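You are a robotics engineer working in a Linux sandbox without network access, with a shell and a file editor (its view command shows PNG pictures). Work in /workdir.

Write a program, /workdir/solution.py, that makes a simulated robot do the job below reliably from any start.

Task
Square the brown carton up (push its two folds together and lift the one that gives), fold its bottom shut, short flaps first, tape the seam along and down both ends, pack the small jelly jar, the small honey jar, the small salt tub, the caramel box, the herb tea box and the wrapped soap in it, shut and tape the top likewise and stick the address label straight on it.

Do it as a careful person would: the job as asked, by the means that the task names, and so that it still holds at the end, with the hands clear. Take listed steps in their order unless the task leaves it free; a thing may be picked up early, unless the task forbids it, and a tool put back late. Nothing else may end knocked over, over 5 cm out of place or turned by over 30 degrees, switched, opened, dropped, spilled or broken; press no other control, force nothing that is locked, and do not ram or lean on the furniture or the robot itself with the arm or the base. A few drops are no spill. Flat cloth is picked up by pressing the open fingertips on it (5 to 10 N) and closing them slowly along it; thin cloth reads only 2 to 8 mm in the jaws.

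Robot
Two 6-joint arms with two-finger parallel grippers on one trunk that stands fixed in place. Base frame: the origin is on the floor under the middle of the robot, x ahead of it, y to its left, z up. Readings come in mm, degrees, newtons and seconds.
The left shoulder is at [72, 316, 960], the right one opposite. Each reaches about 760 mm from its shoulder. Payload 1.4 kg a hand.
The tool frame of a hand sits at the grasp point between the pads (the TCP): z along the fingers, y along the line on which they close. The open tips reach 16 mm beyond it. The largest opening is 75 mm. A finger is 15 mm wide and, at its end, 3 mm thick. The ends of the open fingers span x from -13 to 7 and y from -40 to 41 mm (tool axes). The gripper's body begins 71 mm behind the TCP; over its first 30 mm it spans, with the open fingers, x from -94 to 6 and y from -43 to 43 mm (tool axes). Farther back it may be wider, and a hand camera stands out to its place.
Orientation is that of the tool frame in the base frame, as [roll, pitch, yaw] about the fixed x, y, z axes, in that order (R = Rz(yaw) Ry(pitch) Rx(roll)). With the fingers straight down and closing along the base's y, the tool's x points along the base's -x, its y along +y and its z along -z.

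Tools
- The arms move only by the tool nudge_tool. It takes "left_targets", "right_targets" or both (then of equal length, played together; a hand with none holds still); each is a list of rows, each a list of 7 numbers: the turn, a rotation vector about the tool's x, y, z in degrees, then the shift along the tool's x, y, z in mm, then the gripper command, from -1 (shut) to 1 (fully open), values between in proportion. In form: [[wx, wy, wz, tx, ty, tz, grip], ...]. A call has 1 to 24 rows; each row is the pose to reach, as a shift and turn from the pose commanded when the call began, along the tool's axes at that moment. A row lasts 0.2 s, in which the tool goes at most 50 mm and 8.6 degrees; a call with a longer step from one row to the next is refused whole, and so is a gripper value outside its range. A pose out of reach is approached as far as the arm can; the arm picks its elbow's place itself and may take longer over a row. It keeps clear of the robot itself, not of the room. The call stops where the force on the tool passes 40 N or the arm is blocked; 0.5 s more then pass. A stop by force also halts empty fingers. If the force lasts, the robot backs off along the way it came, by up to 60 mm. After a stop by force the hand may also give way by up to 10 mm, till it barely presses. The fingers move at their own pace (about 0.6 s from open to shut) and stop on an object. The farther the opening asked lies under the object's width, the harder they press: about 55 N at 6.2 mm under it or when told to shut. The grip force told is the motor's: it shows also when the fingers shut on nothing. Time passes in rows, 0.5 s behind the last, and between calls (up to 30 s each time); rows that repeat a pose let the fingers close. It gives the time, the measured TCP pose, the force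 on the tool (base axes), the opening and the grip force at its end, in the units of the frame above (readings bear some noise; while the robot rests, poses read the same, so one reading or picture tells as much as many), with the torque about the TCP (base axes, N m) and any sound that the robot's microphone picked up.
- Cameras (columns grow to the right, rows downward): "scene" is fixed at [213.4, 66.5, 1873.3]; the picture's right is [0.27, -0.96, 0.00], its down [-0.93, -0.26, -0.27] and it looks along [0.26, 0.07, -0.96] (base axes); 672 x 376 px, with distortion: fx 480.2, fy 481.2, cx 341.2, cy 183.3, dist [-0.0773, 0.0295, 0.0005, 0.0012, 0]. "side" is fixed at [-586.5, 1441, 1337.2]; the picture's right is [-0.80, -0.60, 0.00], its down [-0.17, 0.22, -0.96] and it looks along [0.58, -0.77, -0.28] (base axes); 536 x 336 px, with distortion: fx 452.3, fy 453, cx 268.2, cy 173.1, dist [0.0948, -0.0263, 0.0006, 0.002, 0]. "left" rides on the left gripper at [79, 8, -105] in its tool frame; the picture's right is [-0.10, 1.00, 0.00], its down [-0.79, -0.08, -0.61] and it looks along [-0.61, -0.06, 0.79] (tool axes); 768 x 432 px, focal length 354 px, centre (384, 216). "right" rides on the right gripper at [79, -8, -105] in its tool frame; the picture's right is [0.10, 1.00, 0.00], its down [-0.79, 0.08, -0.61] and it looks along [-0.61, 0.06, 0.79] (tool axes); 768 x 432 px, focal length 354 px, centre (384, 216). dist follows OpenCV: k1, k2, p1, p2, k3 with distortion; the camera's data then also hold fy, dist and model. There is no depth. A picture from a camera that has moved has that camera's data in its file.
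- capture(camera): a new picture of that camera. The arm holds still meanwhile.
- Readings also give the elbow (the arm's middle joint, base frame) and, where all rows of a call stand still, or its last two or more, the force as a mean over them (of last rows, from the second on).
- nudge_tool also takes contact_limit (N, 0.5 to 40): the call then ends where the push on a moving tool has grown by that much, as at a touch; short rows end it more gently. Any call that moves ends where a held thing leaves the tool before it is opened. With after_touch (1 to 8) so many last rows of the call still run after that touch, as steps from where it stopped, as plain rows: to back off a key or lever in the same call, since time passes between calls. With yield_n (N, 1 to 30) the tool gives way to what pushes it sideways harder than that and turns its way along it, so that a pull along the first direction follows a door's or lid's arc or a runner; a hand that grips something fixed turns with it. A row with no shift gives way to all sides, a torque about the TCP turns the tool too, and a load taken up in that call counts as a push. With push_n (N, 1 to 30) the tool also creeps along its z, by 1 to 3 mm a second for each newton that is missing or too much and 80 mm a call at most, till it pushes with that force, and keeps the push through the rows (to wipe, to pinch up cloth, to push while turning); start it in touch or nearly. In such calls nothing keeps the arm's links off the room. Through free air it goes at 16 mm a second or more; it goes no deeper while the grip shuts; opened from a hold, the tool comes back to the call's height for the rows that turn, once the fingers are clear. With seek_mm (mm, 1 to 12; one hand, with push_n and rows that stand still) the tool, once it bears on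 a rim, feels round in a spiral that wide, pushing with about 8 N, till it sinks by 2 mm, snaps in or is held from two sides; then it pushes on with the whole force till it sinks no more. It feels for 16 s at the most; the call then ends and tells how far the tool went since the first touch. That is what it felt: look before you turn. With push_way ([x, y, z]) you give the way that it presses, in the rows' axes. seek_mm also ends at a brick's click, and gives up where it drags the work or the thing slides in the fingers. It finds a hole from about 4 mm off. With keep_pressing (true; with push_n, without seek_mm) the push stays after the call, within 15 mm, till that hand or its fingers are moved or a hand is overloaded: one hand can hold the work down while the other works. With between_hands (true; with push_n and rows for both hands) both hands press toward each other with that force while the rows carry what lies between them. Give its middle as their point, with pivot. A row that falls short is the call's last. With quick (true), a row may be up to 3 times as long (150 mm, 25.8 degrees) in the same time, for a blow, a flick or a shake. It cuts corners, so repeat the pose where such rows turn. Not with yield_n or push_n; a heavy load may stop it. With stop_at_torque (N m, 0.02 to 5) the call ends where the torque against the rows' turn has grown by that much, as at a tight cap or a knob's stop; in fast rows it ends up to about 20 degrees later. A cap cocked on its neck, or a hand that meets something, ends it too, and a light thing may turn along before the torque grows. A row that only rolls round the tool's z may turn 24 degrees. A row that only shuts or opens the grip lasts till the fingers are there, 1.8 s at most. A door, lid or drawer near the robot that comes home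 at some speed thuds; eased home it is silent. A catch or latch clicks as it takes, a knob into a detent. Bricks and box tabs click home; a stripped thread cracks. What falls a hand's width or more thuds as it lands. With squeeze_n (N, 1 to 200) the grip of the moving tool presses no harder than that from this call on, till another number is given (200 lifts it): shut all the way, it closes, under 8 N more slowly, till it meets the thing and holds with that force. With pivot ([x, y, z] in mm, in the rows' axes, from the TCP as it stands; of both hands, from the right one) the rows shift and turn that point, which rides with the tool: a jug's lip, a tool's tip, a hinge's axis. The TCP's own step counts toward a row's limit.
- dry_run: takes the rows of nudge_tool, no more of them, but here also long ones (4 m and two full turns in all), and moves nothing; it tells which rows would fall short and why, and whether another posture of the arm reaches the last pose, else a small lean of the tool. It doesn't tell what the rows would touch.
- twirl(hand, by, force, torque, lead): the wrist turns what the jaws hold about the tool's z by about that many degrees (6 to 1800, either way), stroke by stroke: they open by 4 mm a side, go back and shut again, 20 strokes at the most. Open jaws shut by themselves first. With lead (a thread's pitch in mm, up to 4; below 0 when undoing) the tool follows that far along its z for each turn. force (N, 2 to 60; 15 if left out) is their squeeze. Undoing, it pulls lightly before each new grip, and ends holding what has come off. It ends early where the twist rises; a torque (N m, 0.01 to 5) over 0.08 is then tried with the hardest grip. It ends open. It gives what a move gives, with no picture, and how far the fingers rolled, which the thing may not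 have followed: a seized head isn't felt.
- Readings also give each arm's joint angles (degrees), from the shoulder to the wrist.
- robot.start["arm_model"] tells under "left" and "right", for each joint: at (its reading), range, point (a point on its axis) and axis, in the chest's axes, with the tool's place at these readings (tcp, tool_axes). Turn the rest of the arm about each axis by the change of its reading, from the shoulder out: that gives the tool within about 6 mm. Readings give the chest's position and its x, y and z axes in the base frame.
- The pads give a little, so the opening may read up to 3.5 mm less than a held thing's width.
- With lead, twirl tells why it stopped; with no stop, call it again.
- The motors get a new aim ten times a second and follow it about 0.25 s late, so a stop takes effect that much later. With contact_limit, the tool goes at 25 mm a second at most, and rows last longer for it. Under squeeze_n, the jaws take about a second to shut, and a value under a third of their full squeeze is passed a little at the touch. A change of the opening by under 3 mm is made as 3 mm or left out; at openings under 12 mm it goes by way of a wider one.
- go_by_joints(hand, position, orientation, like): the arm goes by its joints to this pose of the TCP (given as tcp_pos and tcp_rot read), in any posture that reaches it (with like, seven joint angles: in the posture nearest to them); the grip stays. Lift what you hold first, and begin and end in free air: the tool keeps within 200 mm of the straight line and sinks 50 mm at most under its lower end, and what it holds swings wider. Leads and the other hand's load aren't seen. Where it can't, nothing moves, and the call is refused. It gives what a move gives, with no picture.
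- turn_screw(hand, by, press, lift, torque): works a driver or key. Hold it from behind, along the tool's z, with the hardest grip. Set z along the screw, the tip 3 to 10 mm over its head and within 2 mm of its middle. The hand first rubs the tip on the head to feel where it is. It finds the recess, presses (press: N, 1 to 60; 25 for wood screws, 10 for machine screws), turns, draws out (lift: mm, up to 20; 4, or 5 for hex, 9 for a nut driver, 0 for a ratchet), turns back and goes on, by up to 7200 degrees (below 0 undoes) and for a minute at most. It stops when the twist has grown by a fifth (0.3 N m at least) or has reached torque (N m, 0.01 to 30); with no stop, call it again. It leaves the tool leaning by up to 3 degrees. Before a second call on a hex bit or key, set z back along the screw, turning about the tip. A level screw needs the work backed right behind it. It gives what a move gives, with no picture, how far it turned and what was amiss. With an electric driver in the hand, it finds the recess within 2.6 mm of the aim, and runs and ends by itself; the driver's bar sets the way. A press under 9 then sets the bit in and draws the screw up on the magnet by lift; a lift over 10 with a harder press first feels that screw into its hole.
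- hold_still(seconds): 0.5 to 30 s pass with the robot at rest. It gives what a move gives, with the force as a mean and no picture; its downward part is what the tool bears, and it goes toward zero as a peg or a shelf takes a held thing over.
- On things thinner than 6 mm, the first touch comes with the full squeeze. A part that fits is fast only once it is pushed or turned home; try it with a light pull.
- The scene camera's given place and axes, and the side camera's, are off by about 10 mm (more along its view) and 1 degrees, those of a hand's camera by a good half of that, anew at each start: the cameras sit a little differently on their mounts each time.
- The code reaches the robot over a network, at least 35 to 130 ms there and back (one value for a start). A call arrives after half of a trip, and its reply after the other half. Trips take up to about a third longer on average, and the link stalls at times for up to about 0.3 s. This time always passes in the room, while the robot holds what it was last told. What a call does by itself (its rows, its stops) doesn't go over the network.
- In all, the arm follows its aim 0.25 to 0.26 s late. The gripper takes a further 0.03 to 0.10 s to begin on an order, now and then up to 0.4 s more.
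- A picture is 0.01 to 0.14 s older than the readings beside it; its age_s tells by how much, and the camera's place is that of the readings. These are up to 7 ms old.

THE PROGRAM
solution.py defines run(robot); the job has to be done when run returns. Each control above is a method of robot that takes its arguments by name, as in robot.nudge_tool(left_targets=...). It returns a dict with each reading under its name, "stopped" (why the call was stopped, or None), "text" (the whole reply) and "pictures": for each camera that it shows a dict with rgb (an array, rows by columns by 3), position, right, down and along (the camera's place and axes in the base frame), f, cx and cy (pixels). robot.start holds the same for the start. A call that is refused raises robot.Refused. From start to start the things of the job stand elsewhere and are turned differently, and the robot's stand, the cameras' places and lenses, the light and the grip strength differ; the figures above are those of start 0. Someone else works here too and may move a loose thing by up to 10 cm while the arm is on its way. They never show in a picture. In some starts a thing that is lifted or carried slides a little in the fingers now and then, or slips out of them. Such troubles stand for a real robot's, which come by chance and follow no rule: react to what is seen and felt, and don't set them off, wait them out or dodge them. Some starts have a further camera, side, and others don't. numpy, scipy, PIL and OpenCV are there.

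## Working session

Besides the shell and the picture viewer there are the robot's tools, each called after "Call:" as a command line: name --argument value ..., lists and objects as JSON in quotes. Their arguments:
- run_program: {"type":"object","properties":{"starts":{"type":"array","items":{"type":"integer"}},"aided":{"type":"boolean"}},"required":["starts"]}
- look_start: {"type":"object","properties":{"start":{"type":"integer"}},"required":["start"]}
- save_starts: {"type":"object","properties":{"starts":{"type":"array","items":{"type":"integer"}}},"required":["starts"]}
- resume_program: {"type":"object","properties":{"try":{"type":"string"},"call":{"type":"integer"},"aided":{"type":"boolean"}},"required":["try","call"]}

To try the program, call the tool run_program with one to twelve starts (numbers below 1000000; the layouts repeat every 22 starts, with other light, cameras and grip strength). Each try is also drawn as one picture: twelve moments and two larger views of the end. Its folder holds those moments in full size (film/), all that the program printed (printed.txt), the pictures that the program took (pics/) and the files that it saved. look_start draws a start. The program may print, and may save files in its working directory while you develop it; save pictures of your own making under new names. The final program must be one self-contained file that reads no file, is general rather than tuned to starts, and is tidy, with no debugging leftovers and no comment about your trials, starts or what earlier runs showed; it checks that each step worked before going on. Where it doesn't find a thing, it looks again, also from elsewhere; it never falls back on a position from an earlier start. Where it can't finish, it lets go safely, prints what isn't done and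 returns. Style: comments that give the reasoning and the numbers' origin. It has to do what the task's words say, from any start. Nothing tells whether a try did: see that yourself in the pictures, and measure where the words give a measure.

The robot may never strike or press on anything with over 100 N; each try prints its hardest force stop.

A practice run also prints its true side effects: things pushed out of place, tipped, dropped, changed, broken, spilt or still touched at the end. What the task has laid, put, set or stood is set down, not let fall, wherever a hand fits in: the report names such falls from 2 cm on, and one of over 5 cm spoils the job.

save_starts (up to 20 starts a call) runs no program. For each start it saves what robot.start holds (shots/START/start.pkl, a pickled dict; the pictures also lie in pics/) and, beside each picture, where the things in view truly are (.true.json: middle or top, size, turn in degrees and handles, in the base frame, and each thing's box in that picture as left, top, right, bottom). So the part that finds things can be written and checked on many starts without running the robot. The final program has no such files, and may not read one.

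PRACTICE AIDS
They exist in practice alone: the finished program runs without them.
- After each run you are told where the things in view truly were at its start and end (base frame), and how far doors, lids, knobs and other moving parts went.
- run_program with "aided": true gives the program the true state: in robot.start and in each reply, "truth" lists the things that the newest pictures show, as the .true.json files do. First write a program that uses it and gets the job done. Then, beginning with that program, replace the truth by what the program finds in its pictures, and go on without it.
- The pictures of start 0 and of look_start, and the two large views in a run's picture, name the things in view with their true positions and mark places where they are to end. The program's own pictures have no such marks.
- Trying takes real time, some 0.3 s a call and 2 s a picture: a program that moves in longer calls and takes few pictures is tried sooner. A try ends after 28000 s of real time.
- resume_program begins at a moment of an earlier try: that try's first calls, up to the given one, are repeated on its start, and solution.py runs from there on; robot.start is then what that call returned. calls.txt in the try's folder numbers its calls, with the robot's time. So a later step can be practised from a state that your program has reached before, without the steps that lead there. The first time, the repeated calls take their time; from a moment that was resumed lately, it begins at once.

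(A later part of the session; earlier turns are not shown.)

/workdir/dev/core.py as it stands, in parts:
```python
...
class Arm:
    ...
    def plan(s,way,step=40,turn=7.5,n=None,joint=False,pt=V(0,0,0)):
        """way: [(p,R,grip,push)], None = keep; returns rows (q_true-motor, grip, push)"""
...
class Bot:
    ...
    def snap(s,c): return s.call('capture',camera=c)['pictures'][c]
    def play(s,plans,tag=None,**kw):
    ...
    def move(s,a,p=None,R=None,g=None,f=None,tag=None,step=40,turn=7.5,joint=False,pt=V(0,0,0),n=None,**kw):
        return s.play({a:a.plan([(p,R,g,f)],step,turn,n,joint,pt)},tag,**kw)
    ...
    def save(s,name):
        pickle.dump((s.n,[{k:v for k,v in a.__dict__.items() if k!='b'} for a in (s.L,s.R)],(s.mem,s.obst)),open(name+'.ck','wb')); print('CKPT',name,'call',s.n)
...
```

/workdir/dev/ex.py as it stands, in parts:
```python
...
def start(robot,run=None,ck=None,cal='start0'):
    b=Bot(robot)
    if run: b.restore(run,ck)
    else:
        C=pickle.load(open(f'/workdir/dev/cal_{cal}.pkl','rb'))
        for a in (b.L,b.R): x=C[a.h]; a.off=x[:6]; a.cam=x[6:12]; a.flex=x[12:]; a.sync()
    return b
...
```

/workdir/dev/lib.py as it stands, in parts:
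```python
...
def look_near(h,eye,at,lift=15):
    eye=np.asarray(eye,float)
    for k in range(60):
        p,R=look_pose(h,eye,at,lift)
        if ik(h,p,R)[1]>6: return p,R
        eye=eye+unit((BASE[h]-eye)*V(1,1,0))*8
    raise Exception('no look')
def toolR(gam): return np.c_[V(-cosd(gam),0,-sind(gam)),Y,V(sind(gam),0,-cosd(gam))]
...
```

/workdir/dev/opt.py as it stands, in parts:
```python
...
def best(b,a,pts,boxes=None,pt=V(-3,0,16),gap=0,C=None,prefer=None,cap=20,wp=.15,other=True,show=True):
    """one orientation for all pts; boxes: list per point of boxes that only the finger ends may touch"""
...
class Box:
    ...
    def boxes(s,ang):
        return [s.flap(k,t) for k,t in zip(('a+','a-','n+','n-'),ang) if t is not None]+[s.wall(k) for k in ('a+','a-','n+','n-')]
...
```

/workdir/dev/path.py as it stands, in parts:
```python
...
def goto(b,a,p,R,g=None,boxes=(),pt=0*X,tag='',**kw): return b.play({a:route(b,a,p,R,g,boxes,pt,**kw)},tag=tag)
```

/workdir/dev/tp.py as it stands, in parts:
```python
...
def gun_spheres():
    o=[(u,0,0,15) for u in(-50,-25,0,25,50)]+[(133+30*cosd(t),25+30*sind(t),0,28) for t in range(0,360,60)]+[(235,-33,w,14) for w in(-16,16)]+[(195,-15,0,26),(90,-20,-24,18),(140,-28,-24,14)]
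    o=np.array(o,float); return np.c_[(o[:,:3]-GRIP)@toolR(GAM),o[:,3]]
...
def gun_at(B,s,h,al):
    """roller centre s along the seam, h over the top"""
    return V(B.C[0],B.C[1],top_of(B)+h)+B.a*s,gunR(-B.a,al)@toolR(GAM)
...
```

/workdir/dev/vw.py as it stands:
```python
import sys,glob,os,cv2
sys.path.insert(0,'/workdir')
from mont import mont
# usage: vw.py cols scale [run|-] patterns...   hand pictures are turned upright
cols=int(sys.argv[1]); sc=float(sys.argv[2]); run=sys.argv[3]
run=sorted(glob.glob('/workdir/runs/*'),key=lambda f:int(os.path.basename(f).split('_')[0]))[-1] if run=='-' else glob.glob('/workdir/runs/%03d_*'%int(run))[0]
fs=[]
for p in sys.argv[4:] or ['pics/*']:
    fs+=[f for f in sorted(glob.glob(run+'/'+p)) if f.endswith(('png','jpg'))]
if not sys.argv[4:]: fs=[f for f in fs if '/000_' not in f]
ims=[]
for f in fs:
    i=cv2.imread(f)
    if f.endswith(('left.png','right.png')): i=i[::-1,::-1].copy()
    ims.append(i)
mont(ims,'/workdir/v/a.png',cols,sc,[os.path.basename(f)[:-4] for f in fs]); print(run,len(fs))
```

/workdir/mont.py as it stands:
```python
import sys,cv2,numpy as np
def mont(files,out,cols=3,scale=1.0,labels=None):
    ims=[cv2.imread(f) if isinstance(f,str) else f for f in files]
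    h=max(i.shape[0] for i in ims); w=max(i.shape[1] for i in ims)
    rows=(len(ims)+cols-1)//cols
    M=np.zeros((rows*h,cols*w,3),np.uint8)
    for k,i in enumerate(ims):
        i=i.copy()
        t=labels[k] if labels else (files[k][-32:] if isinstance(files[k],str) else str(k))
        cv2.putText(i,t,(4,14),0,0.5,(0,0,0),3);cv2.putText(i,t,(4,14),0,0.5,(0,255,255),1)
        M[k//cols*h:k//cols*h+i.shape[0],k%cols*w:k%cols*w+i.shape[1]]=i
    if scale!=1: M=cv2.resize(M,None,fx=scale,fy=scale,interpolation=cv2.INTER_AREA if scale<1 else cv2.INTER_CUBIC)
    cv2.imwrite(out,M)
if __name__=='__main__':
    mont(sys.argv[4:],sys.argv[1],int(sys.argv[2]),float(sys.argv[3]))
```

Call:
resume_program --try "runs/046_start17" --call 112 --aided true

```text
start 17: the program ran to its end; ended at 176 s after 17 calls; force stops 0; side effects: parcel back bottom is still touched; parcel front bottom is still touched; picture: runs/047_start17/film.png
truly, at the start (base frame, mm): brown carton middle [485.0, 75.0, 722.0], turned -90.0 degrees; small jelly jar middle [433.0, 266.0, 751.0], turned -35.0 degrees; brown carton inside top [440.0, 75.0, 798.0], turned -90.0 degrees; small honey jar middle [507.0, 452.0, 751.0], turned -70.0 degrees; small salt tub middle [341.0, 399.0, 750.0], turned 109.0 degrees; caramel box middle [333.0, -496.0, 750.0], turned 93.0 degrees; herb tea box middle [327.0, -334.0, 752.0], turned -88.0 degrees; wrapped soap middle [347.0, -421.0, 737.0], turned 63.0 degrees; address label middle [555.0, 335.0, 795.0], turned -90.0 degrees; brown carton back bottom flap middle [396.0, -75.0, 731.0], turned to 0.0 degrees (shut 90.0, open 0.0); brown carton left bottom flap middle [400.0, 110.0, 728.0], turned to 0.0 degrees (shut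 90.0, open 0.0); brown carton front bottom flap middle [396.0, 75.0, 722.0], turned to 0.0 degrees (shut 90.0, open 0.0); brown carton back wall middle [485.0, -75.0, 731.0], turned to 178.0 degrees (shut 90.0, open 0.0); brown carton left wall middle [485.0, 110.0, 728.0], turned to 2.0 degrees (shut 90.0, open 0.0); label feeder middle [581.0, 335.0, 757.0], turned -90.0 degrees; brown carton back top flap middle [574.0, -75.0, 731.0], turned to 0.0 degrees (shut 90.0, open 0.0)
truly, at the end (base frame, mm): brown carton middle [383.0, 70.0, 846.0], turned -147.0 degrees; small jelly jar middle [335.0, 551.0, 751.0], turned -34.0 degrees; brown carton inside top [425.0, 6.0, 891.0], turned -147.0 degrees; small honey jar middle [507.0, 452.0, 751.0], turned -70.0 degrees; small salt tub middle [341.0, 399.0, 750.0], turned 109.0 degrees; herb tea box middle [327.0, -334.0, 752.0], turned -88.0 degrees; wrapped soap middle [347.0, -421.0, 737.0], turned 63.0 degrees; address label middle [555.0, 335.0, 795.0], turned -90.0 degrees; brown carton right bottom flap middle [364.0, -33.0, 893.0], turned to 90.0 degrees (shut 90.0, open 0.0); brown carton right wall middle [332.0, -55.0, 846.0], turned to 90.9 degrees (shut 90.0, open 0.0); brown carton front bottom flap middle [404.0, 38.0, 897.0], turned to 90.3 degrees (shut 90.0, open 0.0); brown carton back bottom flap middle [448.0, -25.0, 897.0], turned to 90.3 degrees (shut 90.0, open 0.0); brown carton back wall middle [469.0, -57.0, 846.0], turned to 89.1 degrees (shut 90.0, open 0.0); brown carton left bottom flap middle [488.0, 46.0, 893.0], turned to 90.0 degrees (shut 90.0, open 0.0); brown carton front top flap middle [383.0, 70.0, 758.0], turned to 0.3 degrees (shut 90.0, open 0.0); red tape gun middle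 [599.0, -341.0, 749.0], turned 45.0 degrees
truly, parts that move: brown carton back bottom flap turns from 90 (shut) to 0 (open) degrees: 0 at the start, 0 to 90.3 on the way, 90.3 at the end; brown carton left bottom flap turns from 90 (shut) to 0 (open) degrees: 0 at the start, 0 to 103.6 on the way, 90 at the end; brown carton front bottom flap turns from 90 (shut) to 0 (open) degrees: 0 at the start, -0.9 to 90.3 on the way, 90.3 at the end; brown carton back wall turns from 90 (shut) to 0 (open) degrees: 178 at the start, 87.6 to 178 on the way, 89.1 at the end; brown carton left wall turns from 90 (shut) to 0 (open) degrees: 2 at the start, 2 to 92.4 on the way, 90.9 at the end; brown carton back top flap turns from 90 (shut) to 0 (open) degrees: 0 at the start, -1 to 1.6 on the way, 1.6 at the end; brown carton right bottom flap turns from 90 (shut) to 0 (open) degrees: 91.6 at the start, 86.3 to 93 on the way, 90 at the end; brown carton right wall turns from 90 (shut) to 0 (open) degrees: 92.4 at the start, 89.9 to 92.4 on the way, 90.9 at the end
   r n- tilt 50 az 22 cam -169 al -50 ph 39 clear 30  marg 46
  route r via 4,4 rows 8 clear 23
   [55. 22. 68. 59.] [-0.5  1.7 -5.8]
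      c [380, 75, 846] yaw -147.0 tilt 90; cin [422, 11, 891] yaw -147.0 tilt None; bb=74 fb=90 lb=90 rb=90 bw=89 lw=91 rw=91
   [55.  5. 85. 56.] [ 0.4 -0.1 -8.6]
      c [380, 75, 846] yaw -147.0 tilt 90; cin [422, 10, 891] yaw -147.0 tilt None; bb=90 fb=90 lb=90 rb=90 bw=89 lw=91 rw=91
      c [382, 73, 846] yaw -146.0 tilt 90; cin [425, 9, 891] yaw -146.0 tilt None; bb=46 fb=50 lb=87 rb=87 bw=90 lw=90 rw=90
     box [424.  11. 846.] 34.0 90.0
CKPT longup call 121
  route r via 4,6 rows 10 clear 28
{'name': 'red tape gun', 'centre': [599.0, -341.0, 749.0], 'size': [307.0, 125.0, 58.0], 'yaw': 45.0, 'tilt': 0, 'foot_top_z': [720.0, 778.0], 'handles': [[545.0, -419.0, 749.0]]}
  route l via 0,0 rows 3 clear 28
#125 l p[351 -31 924] err[-2 -3 -3] 1deg felt[ 0.6 0.3 -9.8] gap 65.0
      c [382, 74, 846] yaw -147.0 tilt 90; cin [424, 10, 891] yaw -147.0 tilt None; bb=84 fb=85 lb=89 rb=89 bw=90 rw=90
#127 l p[349 -26 913] err[-4 2 4] 0deg felt[ 2.7 -1.1 -22.4] gap 41.9
      c [383, 70, 846] yaw -147.0 tilt 90; cin [425, 6, 891] yaw -147.0 tilt None; bb=90 fb=90 lb=90 bt=2 ft=0 bw=89 lw=91
CKPT hold call 128
```

```bash
cd /workdir
cat >> dev/tp.py <<'E'
def take_gun(b,hp,yaw):
    a=b.R; G_=rot(Z,yaw); R=G_@toolR(GAM); p=hp+G_@GRIP; b.obst.pop('gun',None)
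    goto(b,a,p+Z*90,R,1); b.play({a:a.plan([(p+Z*30,)])+a.plan([(p,)],step=12)},tag='')
    b.move(a,g=-1,n=4); a.load=(4.3,toolR(GAM).T@(V(105,10,0)-GRIP)); a.held=gun_spheres(); b.move(a,p+Z*130,step=25)
E
sed -i 's/^if __name__==.__main__.:/if 0:/' dev/tp.py
cat > solution.py <<'E'
import sys; sys.path.insert(0,'/workdir/dev')
from tp import *
def run(robot):
    b=start(robot,'047_start17','hold'); L,R=b.L,b.R
    B=Box(V(425,6,846),33)
    take_gun(b,V(545,-419,749),45)
    p,T=gun_at(B,100,50,48); goto(b,R,p,T,None,B.boxes((90,90,90,90)),pt=RPT); b.save('over'); b.snap('left'); b.snap('side'); tr(b,'gun')
    b.move(R,gun_at(B,100,12,48)[0],pt=RPT,step=15); b.move(R,f=-Z*14,pt=RPT,n=3); b.snap('left'); tr(b,'gun')
    b.move(R,gun_at(B,40,12,48)[0],f=-Z*14-B.a*3,pt=RPT,step=10); b.snap('left'); b.snap('side'); st(b); b.save('drawn')
E
```

```text
(no output)
```

Call:
resume_program --try "runs/047_start17" --call 128 --aided true

```text
start 17: the program ran to its end; ended at 195 s after 14 calls; force stops 0; side effects: parcel back bottom is still touched; parcel gun is still touched; picture: runs/048_start17/film.png
truly, at the start (base frame, mm): brown carton middle [485.0, 75.0, 722.0], turned -90.0 degrees; small jelly jar middle [433.0, 266.0, 751.0], turned -35.0 degrees; brown carton inside top [440.0, 75.0, 798.0], turned -90.0 degrees; small honey jar middle [507.0, 452.0, 751.0], turned -70.0 degrees; small salt tub middle [341.0, 399.0, 750.0], turned 109.0 degrees; caramel box middle [333.0, -496.0, 750.0], turned 93.0 degrees; herb tea box middle [327.0, -334.0, 752.0], turned -88.0 degrees; wrapped soap middle [347.0, -421.0, 737.0], turned 63.0 degrees; address label middle [555.0, 335.0, 795.0], turned -90.0 degrees; brown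 carton back bottom flap middle [396.0, -75.0, 731.0], turned to 0.0 degrees (shut 90.0, open 0.0); brown carton left bottom flap middle [400.0, 110.0, 728.0], turned to 0.0 degrees (shut 90.0, open 0.0); brown carton front bottom flap middle [396.0, 75.0, 722.0], turned to 0.0 degrees (shut 90.0, open 0.0); brown carton back wall middle [485.0, -75.0, 731.0], turned to 178.0 degrees (shut 90.0, open 0.0); brown carton left wall middle [485.0, 110.0, 728.0], turned to 2.0 degrees (shut 90.0, open 0.0); label feeder middle [581.0, 335.0, 757.0], turned -90.0 degrees; brown carton back top flap middle [574.0, -75.0, 731.0], turned to 0.0 degrees (shut 90.0, open 0.0)
truly, at the end (base frame, mm): brown carton middle [385.0, 68.0, 846.0], turned -147.0 degrees; small jelly jar middle [335.0, 551.0, 751.0], turned -34.0 degrees; brown carton inside top [426.0, 3.0, 891.0], turned -147.0 degrees; small honey jar middle [507.0, 452.0, 751.0], turned -70.0 degrees; small salt tub middle [341.0, 399.0, 750.0], turned 109.0 degrees; caramel box middle [333.0, -496.0, 750.0], turned 93.0 degrees; herb tea box middle [327.0, -334.0, 752.0], turned -88.0 degrees; wrapped soap middle [347.0, -421.0, 737.0], turned 63.0 degrees; address label middle [555.0, 335.0, 795.0], turned -90.0 degrees; brown carton right bottom flap middle [365.0, -36.0, 893.0], turned to 90.0 degrees (shut 90.0, open 0.0); brown carton right wall middle [334.0, -57.0, 846.0], turned to 90.9 degrees (shut 90.0, open 0.0); brown carton front bottom flap middle [405.0, 35.0, 897.0], turned to 90.3 degrees (shut 90.0, open 0.0); red tape gun middle [433.0, 10.0, 1041.0], turned 31.0 degrees; brown carton back bottom flap middle [450.0, -28.0, 897.0], turned to 90.3 degrees (shut 90.0, open 0.0); brown carton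 back wall middle [471.0, -60.0, 846.0], turned to 89.1 degrees (shut 90.0, open 0.0); brown carton left bottom flap middle [490.0, 43.0, 893.0], turned to 90.0 degrees (shut 90.0, open 0.0)
truly, parts that move: brown carton back bottom flap turns from 90 (shut) to 0 (open) degrees: 0 at the start, 0 to 90.3 on the way, 90.3 at the end; brown carton left bottom flap turns from 90 (shut) to 0 (open) degrees: 0 at the start, 0 to 90 on the way, 90 at the end; brown carton front bottom flap turns from 90 (shut) to 0 (open) degrees: 0 at the start, 0 to 90.3 on the way, 90.3 at the end; brown carton back wall turns from 90 (shut) to 0 (open) degrees: 178 at the start, 88.8 to 178 on the way, 89.1 at the end; brown carton left wall turns from 90 (shut) to 0 (open) degrees: 2 at the start, 2 to 91.2 on the way, 90 at the end; brown carton back top flap turns from 90 (shut) to 0 (open) degrees: 0 at the start, 0 to 0 on the way, 0 at the end; brown carton right bottom flap turns from 90 (shut) to 0 (open) degrees: 93 at the start, 87 to 93 on the way, 90 at the end; brown carton right wall turns from 90 (shut) to 0 (open) degrees: 91.2 at the start, 89.9 to 91.2 on the way, 90.9 at the end
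  route r via 0,0 rows 6 clear 75
#131 r p[ 575 -388 737] err[-2 -1 0] 0deg felt[ 0.3 0.3 -1.5] gap 21.8
#132 r p[ 573 -387 862] err[-4 0 -5] 1deg felt[-0.9 -0.5 3.1] gap 21.8
  route r via 0,4 rows 15 clear 26
CKPT over call 133
      red tape gun [451, 38, 1080, 35.0, 92];
#136 r p[ 413  18 1080] err[-4 3 7] 1deg felt[ 0.3 -0.8 -0.9] gap 21.8
#137 r p[ 414  17 1073] err[-2 2 -1] 1deg felt[ -0.1 -0.3 -13.6] gap 21.8
      red tape gun [454, 40, 1046, 34.0, 91];
  CLEAR 138 {'arms': (8.0, ['m5', 'plate'])}
  TEXT ['the left forearm leant on something, up to 14 N', 'heard: rip']
#139 r p[ 386 -14 1062] err[ 20  4 -12] 5deg felt[-5.3 -4.5 -9.7] gap 22.1
      c [385, 68, 846] yaw -147.0 tilt 90; cin [426, 3, 891] yaw -147.0 tilt None; bb=90 fb=90 lb=90 rb=90 bw=89 rw=91
CKPT drawn call 142
```

```bash
cd /workdir; python3 dev/vw.py 3 0.8 -; python3 - <<'E'
import cv2
print(cv2.imread('/workdir/runs/048_start17/film.png').shape)
import os; print(sorted(os.listdir('/workdir/runs/048_start17/film')))
E
```

```text
/workdir/runs/048_start17 7
(1000, 1280, 3)
['00_158s.png', '01_167s.png', '02_167s.png', '03_176s.png', '04_176s.png', '05_176s.png', '06_176s.png', '07_190s.png', '08_190s.png', '09_195s.png', '10_195s.png', '11_195s.png']
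```

View /workdir/v/a.png

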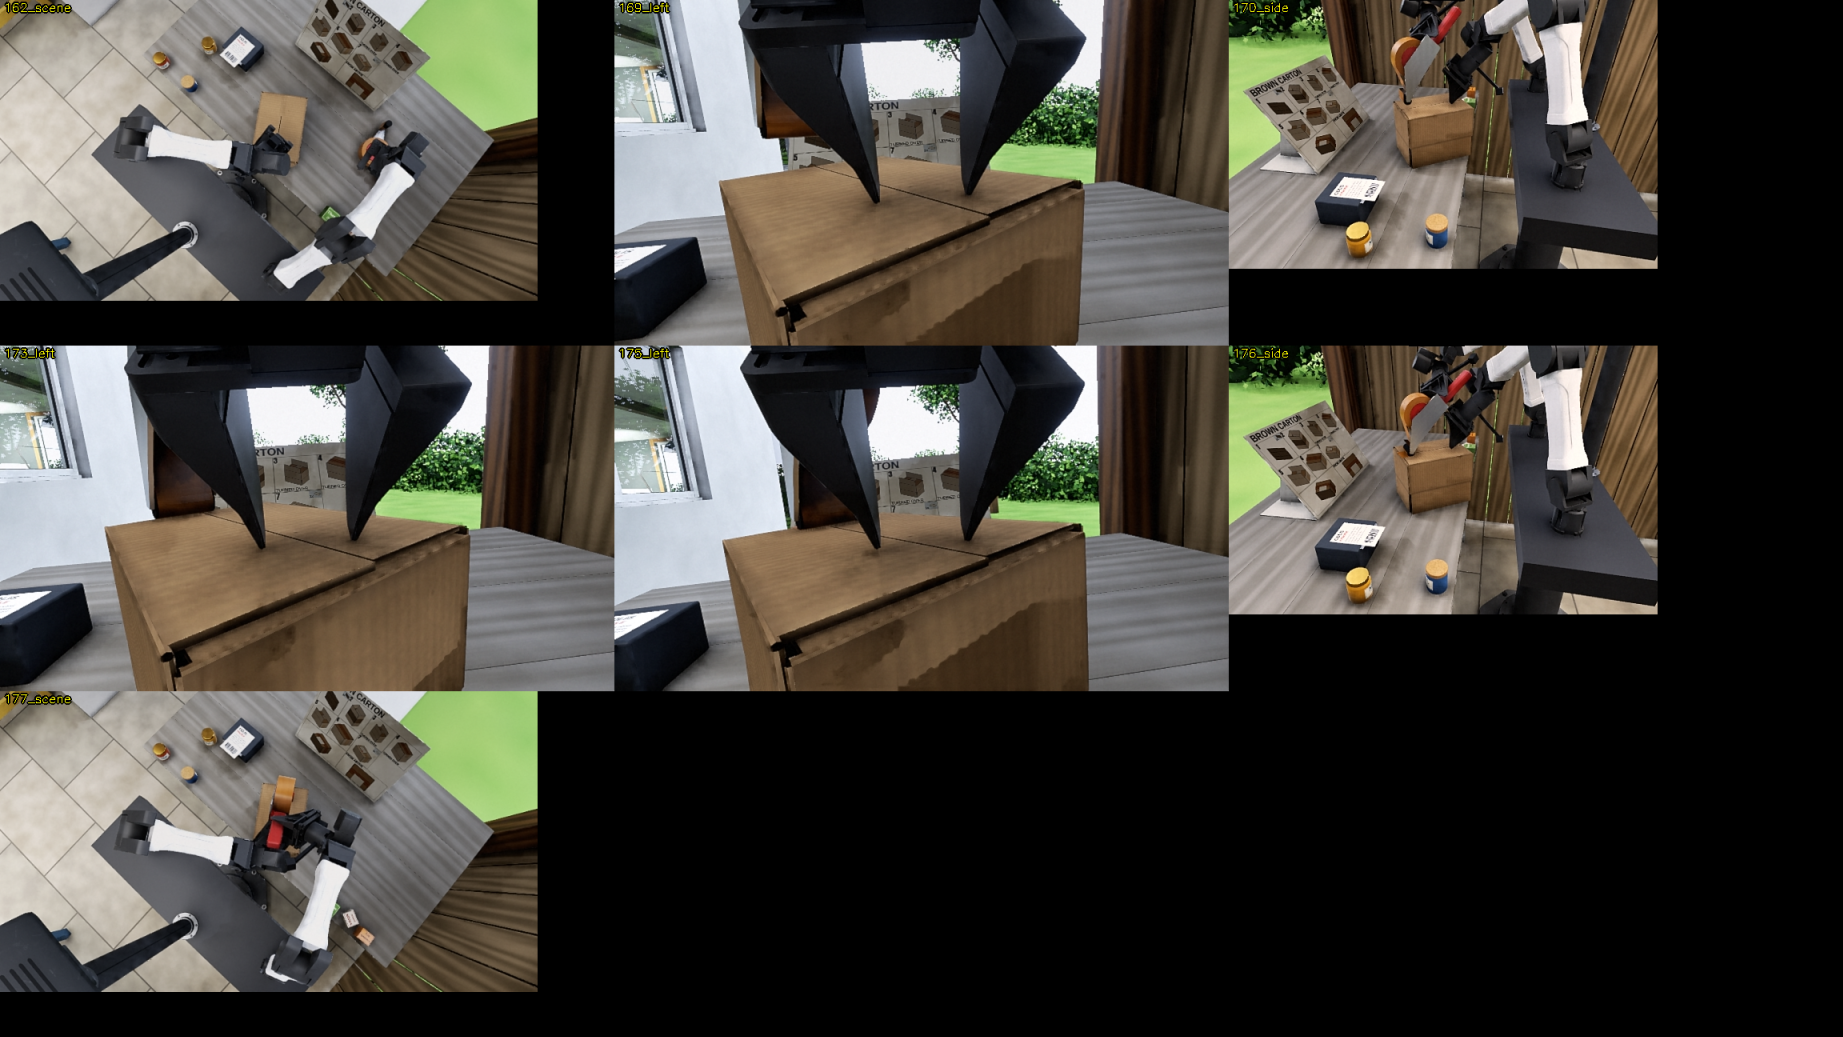

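```bash
cd /workdir; cat > solution.py <<'E'
import sys; sys.path.insert(0,'/workdir/dev')
from tp import *
def run(robot):
    b=start(robot,'048_start17','over'); L,R=b.L,b.R
    B=Box(V(425,6,846),33); o=-B.n*20
    def go(s,h,al,f,step=12,tag=None):
        p,T=gun_at(B,s,h,al); b.move(R,p+o,T,f=f,pt=RPT,step=step,tag=tag)
    go(105,12,52,0*X); b.move(R,f=-Z*16,pt=RPT,n=3); b.snap('left')
    go(75,12,52,-Z*16-B.a*3); st(b)
    b.move(L,L.aim[0]-L.aim[1][:,2]*25+Z*10,f=0*X,tag=''); st(b)
    goto(b,L,*look_near('left',V(370,230,985),V(425,6,890),18),-1,B.boxes((90,90,90,90))); b.snap('left'); b.save('free')
    for s in(20,-40,-100):
        go(s,12,48,-Z*16-B.a*3); b.snap('left'); st(b); tr(b,'gun')
    b.save('end')
E
```

```text
(no output)
```

Call:
resume_program --try "runs/048_start17" --call 133 --aided true

```text
start 17: the program ran to its end; ended at 206 s after 18 calls; force stops 0; side effects: parcel gun is still touched; picture: runs/049_start17/film.png
truly, at the start (base frame, mm): brown carton middle [485.0, 75.0, 722.0], turned -90.0 degrees; small jelly jar middle [433.0, 266.0, 751.0], turned -35.0 degrees; brown carton inside top [440.0, 75.0, 798.0], turned -90.0 degrees; small honey jar middle [507.0, 452.0, 751.0], turned -70.0 degrees; small salt tub middle [341.0, 399.0, 750.0], turned 109.0 degrees; caramel box middle [333.0, -496.0, 750.0], turned 93.0 degrees; herb tea box middle [327.0, -334.0, 752.0], turned -88.0 degrees; wrapped soap middle [347.0, -421.0, 737.0], turned 63.0 degrees; address label middle [555.0, 335.0, 795.0], turned -90.0 degrees; brown carton back bottom flap middle [396.0, -75.0, 731.0], turned to 0.0 degrees (shut 90.0, open 0.0); brown carton left bottom flap middle [400.0, 110.0, 728.0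], turned to 0.0 degrees (shut 90.0, open 0.0); brown carton front bottom flap middle [396.0, 75.0, 722.0], turned to 0.0 degrees (shut 90.0, open 0.0); brown carton back wall middle [485.0, -75.0, 731.0], turned to 178.0 degrees (shut 90.0, open 0.0); brown carton left wall middle [485.0, 110.0, 728.0], turned to 2.0 degrees (shut 90.0, open 0.0); label feeder middle [581.0, 335.0, 757.0], turned -90.0 degrees; brown carton back top flap middle [574.0, -75.0, 731.0], turned to 0.0 degrees (shut 90.0, open 0.0)
truly, at the end (base frame, mm): brown carton middle [383.0, 70.0, 846.0], turned -147.0 degrees; small jelly jar middle [335.0, 551.0, 751.0], turned -34.0 degrees; brown carton inside top [425.0, 6.0, 891.0], turned -147.0 degrees; small honey jar middle [507.0, 452.0, 751.0], turned -70.0 degrees; small salt tub middle [341.0, 399.0, 750.0], turned 109.0 degrees; caramel box middle [333.0, -496.0, 750.0], turned 93.0 degrees; herb tea box middle [327.0, -334.0, 752.0], turned -88.0 degrees; address label middle [555.0, 335.0, 795.0], turned -90.0 degrees; red tape gun middle [308.0, -86.0, 1040.0], turned 33.0 degrees; brown carton front bottom flap middle [404.0, 38.0, 897.0], turned to 90.3 degrees (shut 90.0, open 0.0); brown carton left bottom flap middle [488.0, 46.0, 893.0], turned to 90.0 degrees (shut 90.0, open 0.0); brown carton back bottom flap middle [448.0, -25.0, 897.0], turned to 90.3 degrees (shut 90.0, open 0.0); brown carton right bottom flap middle [364.0, -33.0, 893.0], turned to 90.0 degrees (shut 90.0, open 0.0); brown carton left wall middle [520.0, 67.0, 846.0], turned to 90.9 degrees (shut 90.0, open 0.0); brown carton right wall middle [332.0, -55.0, 846.0], turned to 90.9 degrees (shut 90.0, open 0.0); brown carton back wall middle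 [469.0, -57.0, 846.0], turned to 89.1 degrees (shut 90.0, open 0.0)
truly, parts that move: brown carton back bottom flap turns from 90 (shut) to 0 (open) degrees: 0 at the start, 0 to 90.3 on the way, 90.3 at the end; brown carton left bottom flap turns from 90 (shut) to 0 (open) degrees: 0 at the start, 0 to 90 on the way, 90 at the end; brown carton front bottom flap turns from 90 (shut) to 0 (open) degrees: 0 at the start, 0 to 90.3 on the way, 90.3 at the end; brown carton back wall turns from 90 (shut) to 0 (open) degrees: 178 at the start, 89.1 to 178 on the way, 89.1 at the end; brown carton left wall turns from 90 (shut) to 0 (open) degrees: 2 at the start, 2 to 90.9 on the way, 90.9 at the end; brown carton back top flap turns from 90 (shut) to 0 (open) degrees: 0 at the start, 0 to 0 on the way, 0 at the end; brown carton right bottom flap turns from 90 (shut) to 0 (open) degrees: 90 at the start, 90 to 90 on the way, 90 at the end; brown carton right wall turns from 90 (shut) to 0 (open) degrees: 90.9 at the start, 90.9 to 90.9 on the way, 90.9 at the end
#134 r p[ 437  7 1089] err[-4 -0 8] 0deg felt[ 0 -0.7 -0.1] gap 21.8
  TEXT ['heard: rip']
#135 r p[ 440  7 1081] err[-1 -0 0] 1deg felt[ 0.2 -0.3 -15.5] gap 21.8
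#137 r p[ 417  -9 1071] err[ 1  1 -10] 1deg felt[ -2.9 -3.3 -13.5] gap 23.1
      c [383, 70, 846] yaw -147.0 tilt 90; cin [425, 5, 891] yaw -147.0 tilt None; bb=90 fb=90 lb=90 rb=90 bw=89 rw=91
      c [383, 70, 846] yaw -147.0 tilt 90; cin [425, 6, 891] yaw -147.0 tilt None; bb=90 fb=90 lb=90 rb=90 bw=89 rw=91
  route l via 6,0 rows 13 clear 29
CKPT free call 142
  TEXT ['heard: rip']
#143 r p[ 360 -46 1065] err[-0 -1 -8] 2deg felt[ -2.8 -2.6 -13.1] gap 23.1
      c [383, 70, 846] yaw -147.0 tilt 90; cin [425, 6, 891] yaw -147.0 tilt None; bb=90 fb=90 lb=90 bw=89 lw=91 rw=91
      red tape gun [404, -22, 1042, 34.0, 90];
  TEXT ['heard: rip, rip']
#146 r p[ 308 -80 1065] err[-2 -1 -9] 2deg felt[ -3.5 -3.4 -12.2] gap 23.1
      c [383, 70, 846] yaw -147.0 tilt 90; cin [425, 6, 891] yaw -147.0 tilt None; bb=90 fb=90 lb=90 rb=90 lw=91 rw=91
      red tape gun [353, -54, 1041, 33.0, 90];
  TEXT ['heard: rip']
#149 r p[ 261 -111 1063] err[ 2 -0 -10] 2deg felt[ -2.5 -4.1 -11.9] gap 23.1
      c [383, 70, 846] yaw -147.0 tilt 90; cin [425, 6, 891] yaw -147.0 tilt None; bb=90 fb=90 lb=90 rb=90 lw=91 rw=91
      red tape gun [308, -86, 1040, 33.0, 90];
CKPT end call 151
```

```bash
cd /workdir; python3 dev/vw.py 2 1 - 'pics/*left.png'
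```

```text
/workdir/runs/049_start17 5
```

View /workdir/v/a.png

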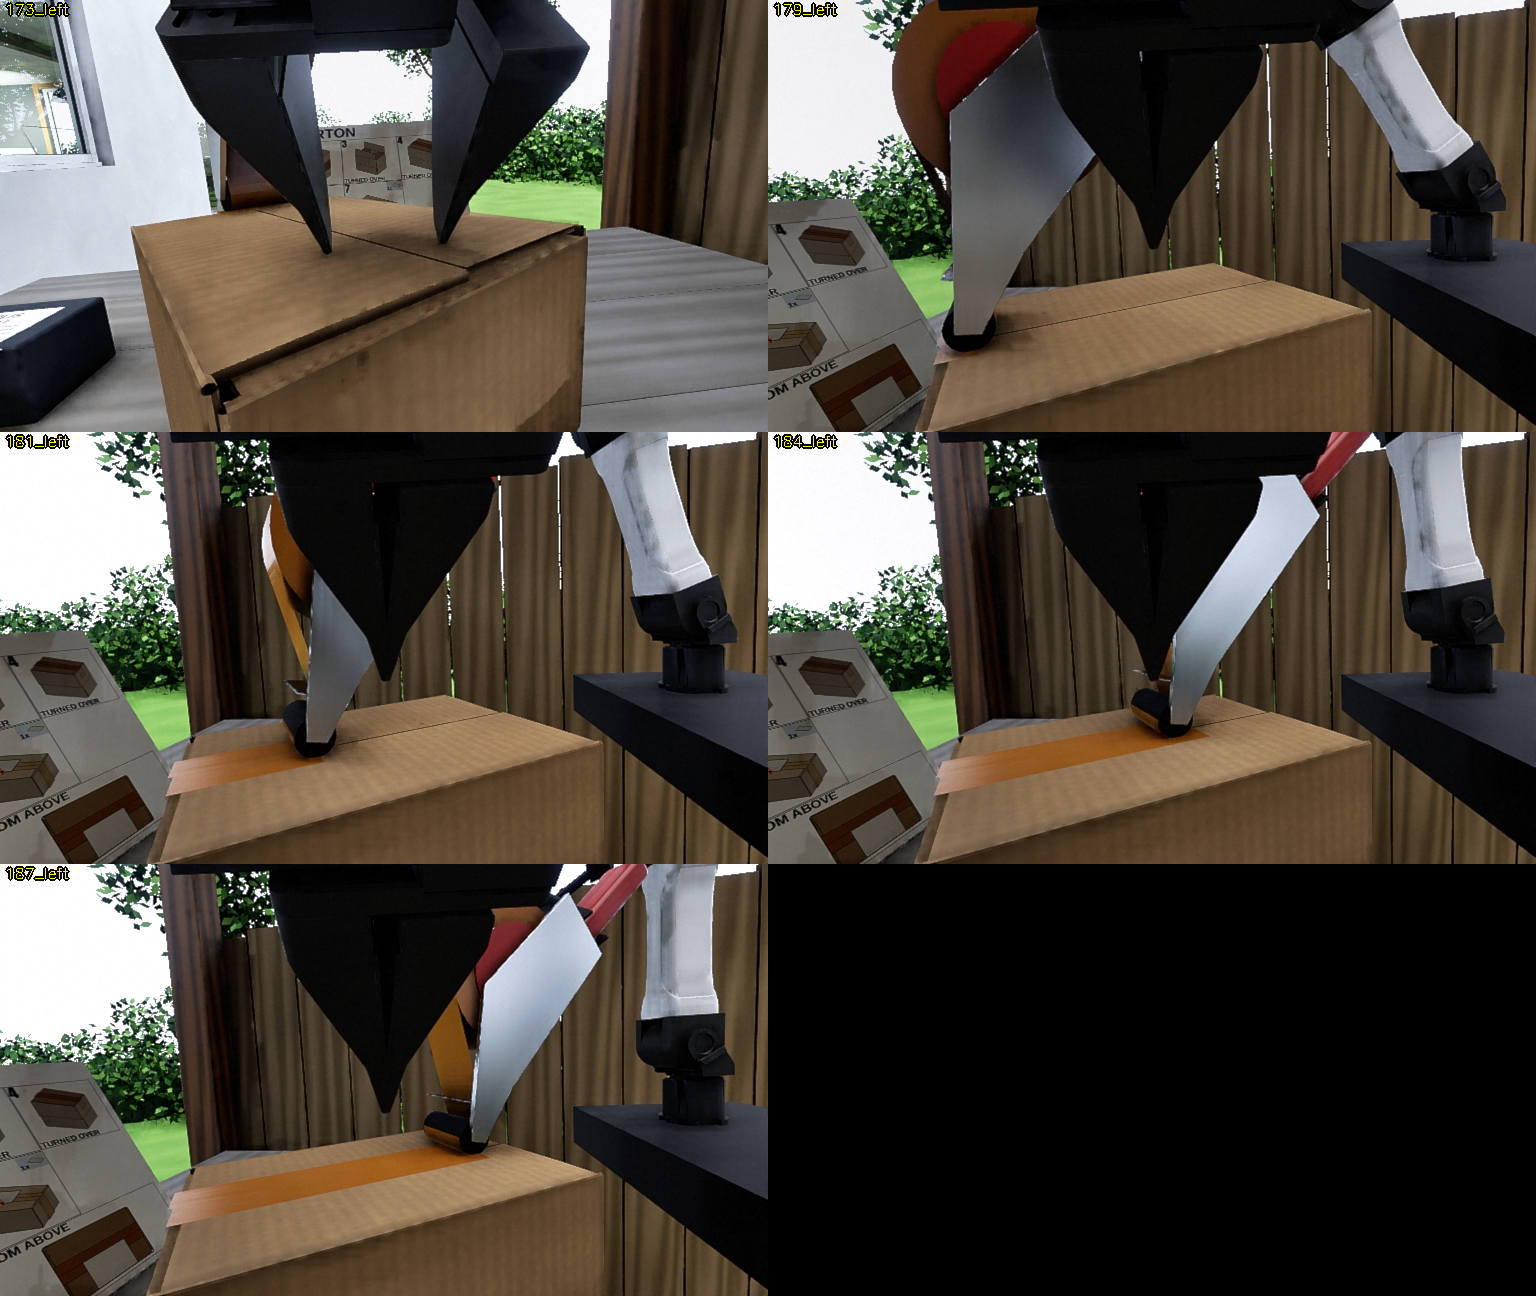

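```bash
cd /workdir
cat > solution.py <<'E'
import sys; sys.path.insert(0,'/workdir/dev')
from tp import *
def run(robot):
    b=start(robot,'049_start17','end'); L,R=b.L,b.R
    B=Box(V(425,6,846),33); o=-B.n*20
    def go(s,h,al,f,step=12,tag=None):
        p,T=gun_at(B,s,h,al); b.move(R,p+o,T,f=f,pt=RPT,step=step,tag=tag)
    def see(): b.snap('left'); st(b); tr(b,'gun')
    go(-100,35,48,0*X); see()
    go(-100,70,48,0*X); see()
    go(-130,70,48,0*X); see()
    go(-160,20,48,0*X); see()
    go(-160,-30,48,0*X); see()
    go(-135,-30,48,0*X); see()
    go(-120,-30,48,0*X); see()
E
```

```text
(no output)
```

Call:
resume_program --try "runs/049_start17" --call 151 --aided true

```text
start 17: the program crashed; ended at 209 s after 6 calls; force stops 0; side effects: parcel gun is still touched; picture: runs/050_start17/film.png
truly, at the start (base frame, mm): brown carton middle [485.0, 75.0, 722.0], turned -90.0 degrees; small jelly jar middle [433.0, 266.0, 751.0], turned -35.0 degrees; brown carton inside top [440.0, 75.0, 798.0], turned -90.0 degrees; small honey jar middle [507.0, 452.0, 751.0], turned -70.0 degrees; small salt tub middle [341.0, 399.0, 750.0], turned 109.0 degrees; caramel box middle [333.0, -496.0, 750.0], turned 93.0 degrees; herb tea box middle [327.0, -334.0, 752.0], turned -88.0 degrees; wrapped soap middle [347.0, -421.0, 737.0], turned 63.0 degrees; address label middle [555.0, 335.0, 795.0], turned -90.0 degrees; brown carton back bottom flap middle [396.0, -75.0, 731.0], turned to 0.0 degrees (shut 90.0, open 0.0); brown carton left bottom flap middle [400.0, 110.0, 728.0], turned to 0.0 degrees (shut 90.0, open 0.0); brown carton front bottom flap middle [396.0, 75.0, 722.0], turned to 0.0 degrees (shut 90.0, open 0.0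); brown carton back wall middle [485.0, -75.0, 731.0], turned to 178.0 degrees (shut 90.0, open 0.0); brown carton left wall middle [485.0, 110.0, 728.0], turned to 2.0 degrees (shut 90.0, open 0.0); label feeder middle [581.0, 335.0, 757.0], turned -90.0 degrees; brown carton back top flap middle [574.0, -75.0, 731.0], turned to 0.0 degrees (shut 90.0, open 0.0)
truly, at the end (base frame, mm): brown carton middle [383.0, 70.0, 846.0], turned -147.0 degrees; small jelly jar middle [335.0, 551.0, 751.0], turned -34.0 degrees; brown carton inside top [425.0, 6.0, 891.0], turned -147.0 degrees; small honey jar middle [507.0, 452.0, 751.0], turned -70.0 degrees; small salt tub middle [341.0, 399.0, 750.0], turned 109.0 degrees; caramel box middle [333.0, -496.0, 750.0], turned 93.0 degrees; herb tea box middle [327.0, -334.0, 752.0], turned -88.0 degrees; address label middle [555.0, 335.0, 795.0], turned -90.0 degrees; red tape gun middle [322.0, -87.0, 1097.0], turned 31.0 degrees; brown carton front bottom flap middle [404.0, 38.0, 897.0], turned to 90.3 degrees (shut 90.0, open 0.0); brown carton left bottom flap middle [488.0, 46.0, 893.0], turned to 90.0 degrees (shut 90.0, open 0.0); brown carton back bottom flap middle [448.0, -25.0, 897.0], turned to 90.3 degrees (shut 90.0, open 0.0); brown carton right bottom flap middle [364.0, -33.0, 893.0], turned to 90.0 degrees (shut 90.0, open 0.0); brown carton left wall middle [520.0, 68.0, 846.0], turned to 90.9 degrees (shut 90.0, open 0.0); brown carton right wall middle [332.0, -54.0, 846.0], turned to 90.9 degrees (shut 90.0, open 0.0); brown carton back wall middle [469.0, -57.0, 846.0], turned to 89.1 degrees (shut 90.0, open 0.0)
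truly, parts that move: brown carton back bottom flap turns from 90 (shut) to 0 (open) degrees: 0 at the start, 0 to 90.3 on the way, 90.3 at the end; brown carton left bottom flap turns from 90 (shut) to 0 (open) degrees: 0 at the start, 0 to 90 on the way, 90 at the end; brown carton front bottom flap turns from 90 (shut) to 0 (open) degrees: 0 at the start, 0 to 90.3 on the way, 90.3 at the end; brown carton back wall turns from 90 (shut) to 0 (open) degrees: 178 at the start, 89.1 to 178 on the way, 89.1 at the end; brown carton left wall turns from 90 (shut) to 0 (open) degrees: 2 at the start, 2 to 90.9 on the way, 90.9 at the end; brown carton back top flap turns from 90 (shut) to 0 (open) degrees: 0 at the start, 0 to 0 on the way, 0 at the end; brown carton right bottom flap turns from 90 (shut) to 0 (open) degrees: 90 at the start, 90 to 90 on the way, 90 at the end; brown carton right wall turns from 90 (shut) to 0 (open) degrees: 90.9 at the start, 90.9 to 90.9 on the way, 90.9 at the end
  TEXT ['heard: rip']
#152 r p[ 261 -113 1093] err[ 1 -2 -4] 1deg felt[0.7 0.2 0 ] gap 21.8
      c [383, 70, 846] yaw -147.0 tilt 90; cin [425, 6, 891] yaw -147.0 tilt None; bb=90 fb=90 lb=90 rb=90 bw=89 lw=91 rw=91
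      red tape gun [305, -89, 1060, 34.0, 90];
  LIMIT right -3 [ 6.2  4.2 96.1 95.4 21.5 31.1]
#155 r p[ 274 -111 1122] err[ 15 -0 -10] 8deg felt[0.6 0.2 0.1] gap 21.8
      c [383, 70, 846] yaw -147.0 tilt 90; cin [425, 6, 891] yaw -147.0 tilt None; bb=90 fb=90 lb=90 rb=90 bw=89 lw=91 rw=91
      red tape gun [322, -87, 1097, 31.0, 87];
  LIMIT right -10 [  3.1   0.5 100.5 102.1  22.4  23.3]
Traceback (most recent call last):
  File "solution.py", line 11, in run
    go(-130,70,48,0*X); see()
    ~~^^^^^^^^^^^^^^^^
  File "solution.py", line 7, in go
    p,T=gun_at(B,s,h,al); b.move(R,p+o,T,f=f,pt=RPT,step=step,tag=tag)
                          ~~~~~~^^^^^^^^^^^^^^^^^^^^^^^^^^^^^^^^^^^^^^
  File "/workdir/dev/core.py", line 135, in move
    return s.play({a:a.plan([(p,R,g,f)],step,turn,n,joint,pt)},tag,**kw)
                     ~~~~~~^^^^^^^^^^^^^^^^^^^^^^^^^^^^^^^^^^
  File "/workdir/dev/core.py", line 69, in plan
    if m<0 and i==k: print('  LIMIT',s.h,round(m),q); assert m>-8
                                                             ^^^^
AssertionError
```

```bash
cd /workdir; python3 dev/vw.py 3 0.8 - 'pics/*left.png'
```

```text
/workdir/runs/050_start17 2
```

View /workdir/v/a.png

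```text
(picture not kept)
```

```bash
cd /workdir
cat > solution.py <<'E'
import sys; sys.path.insert(0,'/workdir/dev')
from tp import *
def run(robot):
    b=start(robot,'049_start17','free'); L,R=b.L,b.R
    B=Box(V(425,6,846),33); o=-B.n*20
    def go(s,h,al,f,step=12,tag=None):
        p,T=gun_at(B,s,h,al); b.move(R,p+o,T,f=f,pt=RPT,step=step,tag=tag)
    def see(): b.snap('left'); tr(b,'gun','inside')
    go(75,25,48,0*X); see()
    go(40,18,48,0*X); see()
    go(10,12,48,-Z*1); see()
    go(-20,12,48,-Z*2.5); see()
    go(-50,12,48,-Z*4); see()
    go(-80,12,48,-Z*6); see()
    go(-105,12,46,-Z*8); see()
    p=V(425,6,898)+B.a*60+B.n*15
    T=best(b,L,[p+Z*30,p],[B.boxes((90,90,90,90))]*2,prefer=-Z,wp=.5)
    goto(b,L,p+Z*30,T,-1,B.boxes((90,90,90,90)),pt=TIP); b.move(L,p,f=-Z*10,pt=TIP,n=3,tag=''); b.move(L,f=-Z*25,pt=TIP,n=2); b.save('back')
    go(-120,10,45,-Z*6+B.a*2,6); go(-128,0,42,-Z*3+B.a*4,6); st(b)
    go(-128,-25,40,B.a*5,6); st(b)
    go(-128,-55,40,B.a*5,6); st(b); b.snap('side'); b.save('wall')
    for al in(50,60,70): go(-128,-55,al,B.a*5); st(b)
    goto(b,L,*look_near('left',V(215,110,985),V(333,-55,870),18),-1,B.boxes((90,90,90,90))); see()
E
```

```text
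(no output)
```

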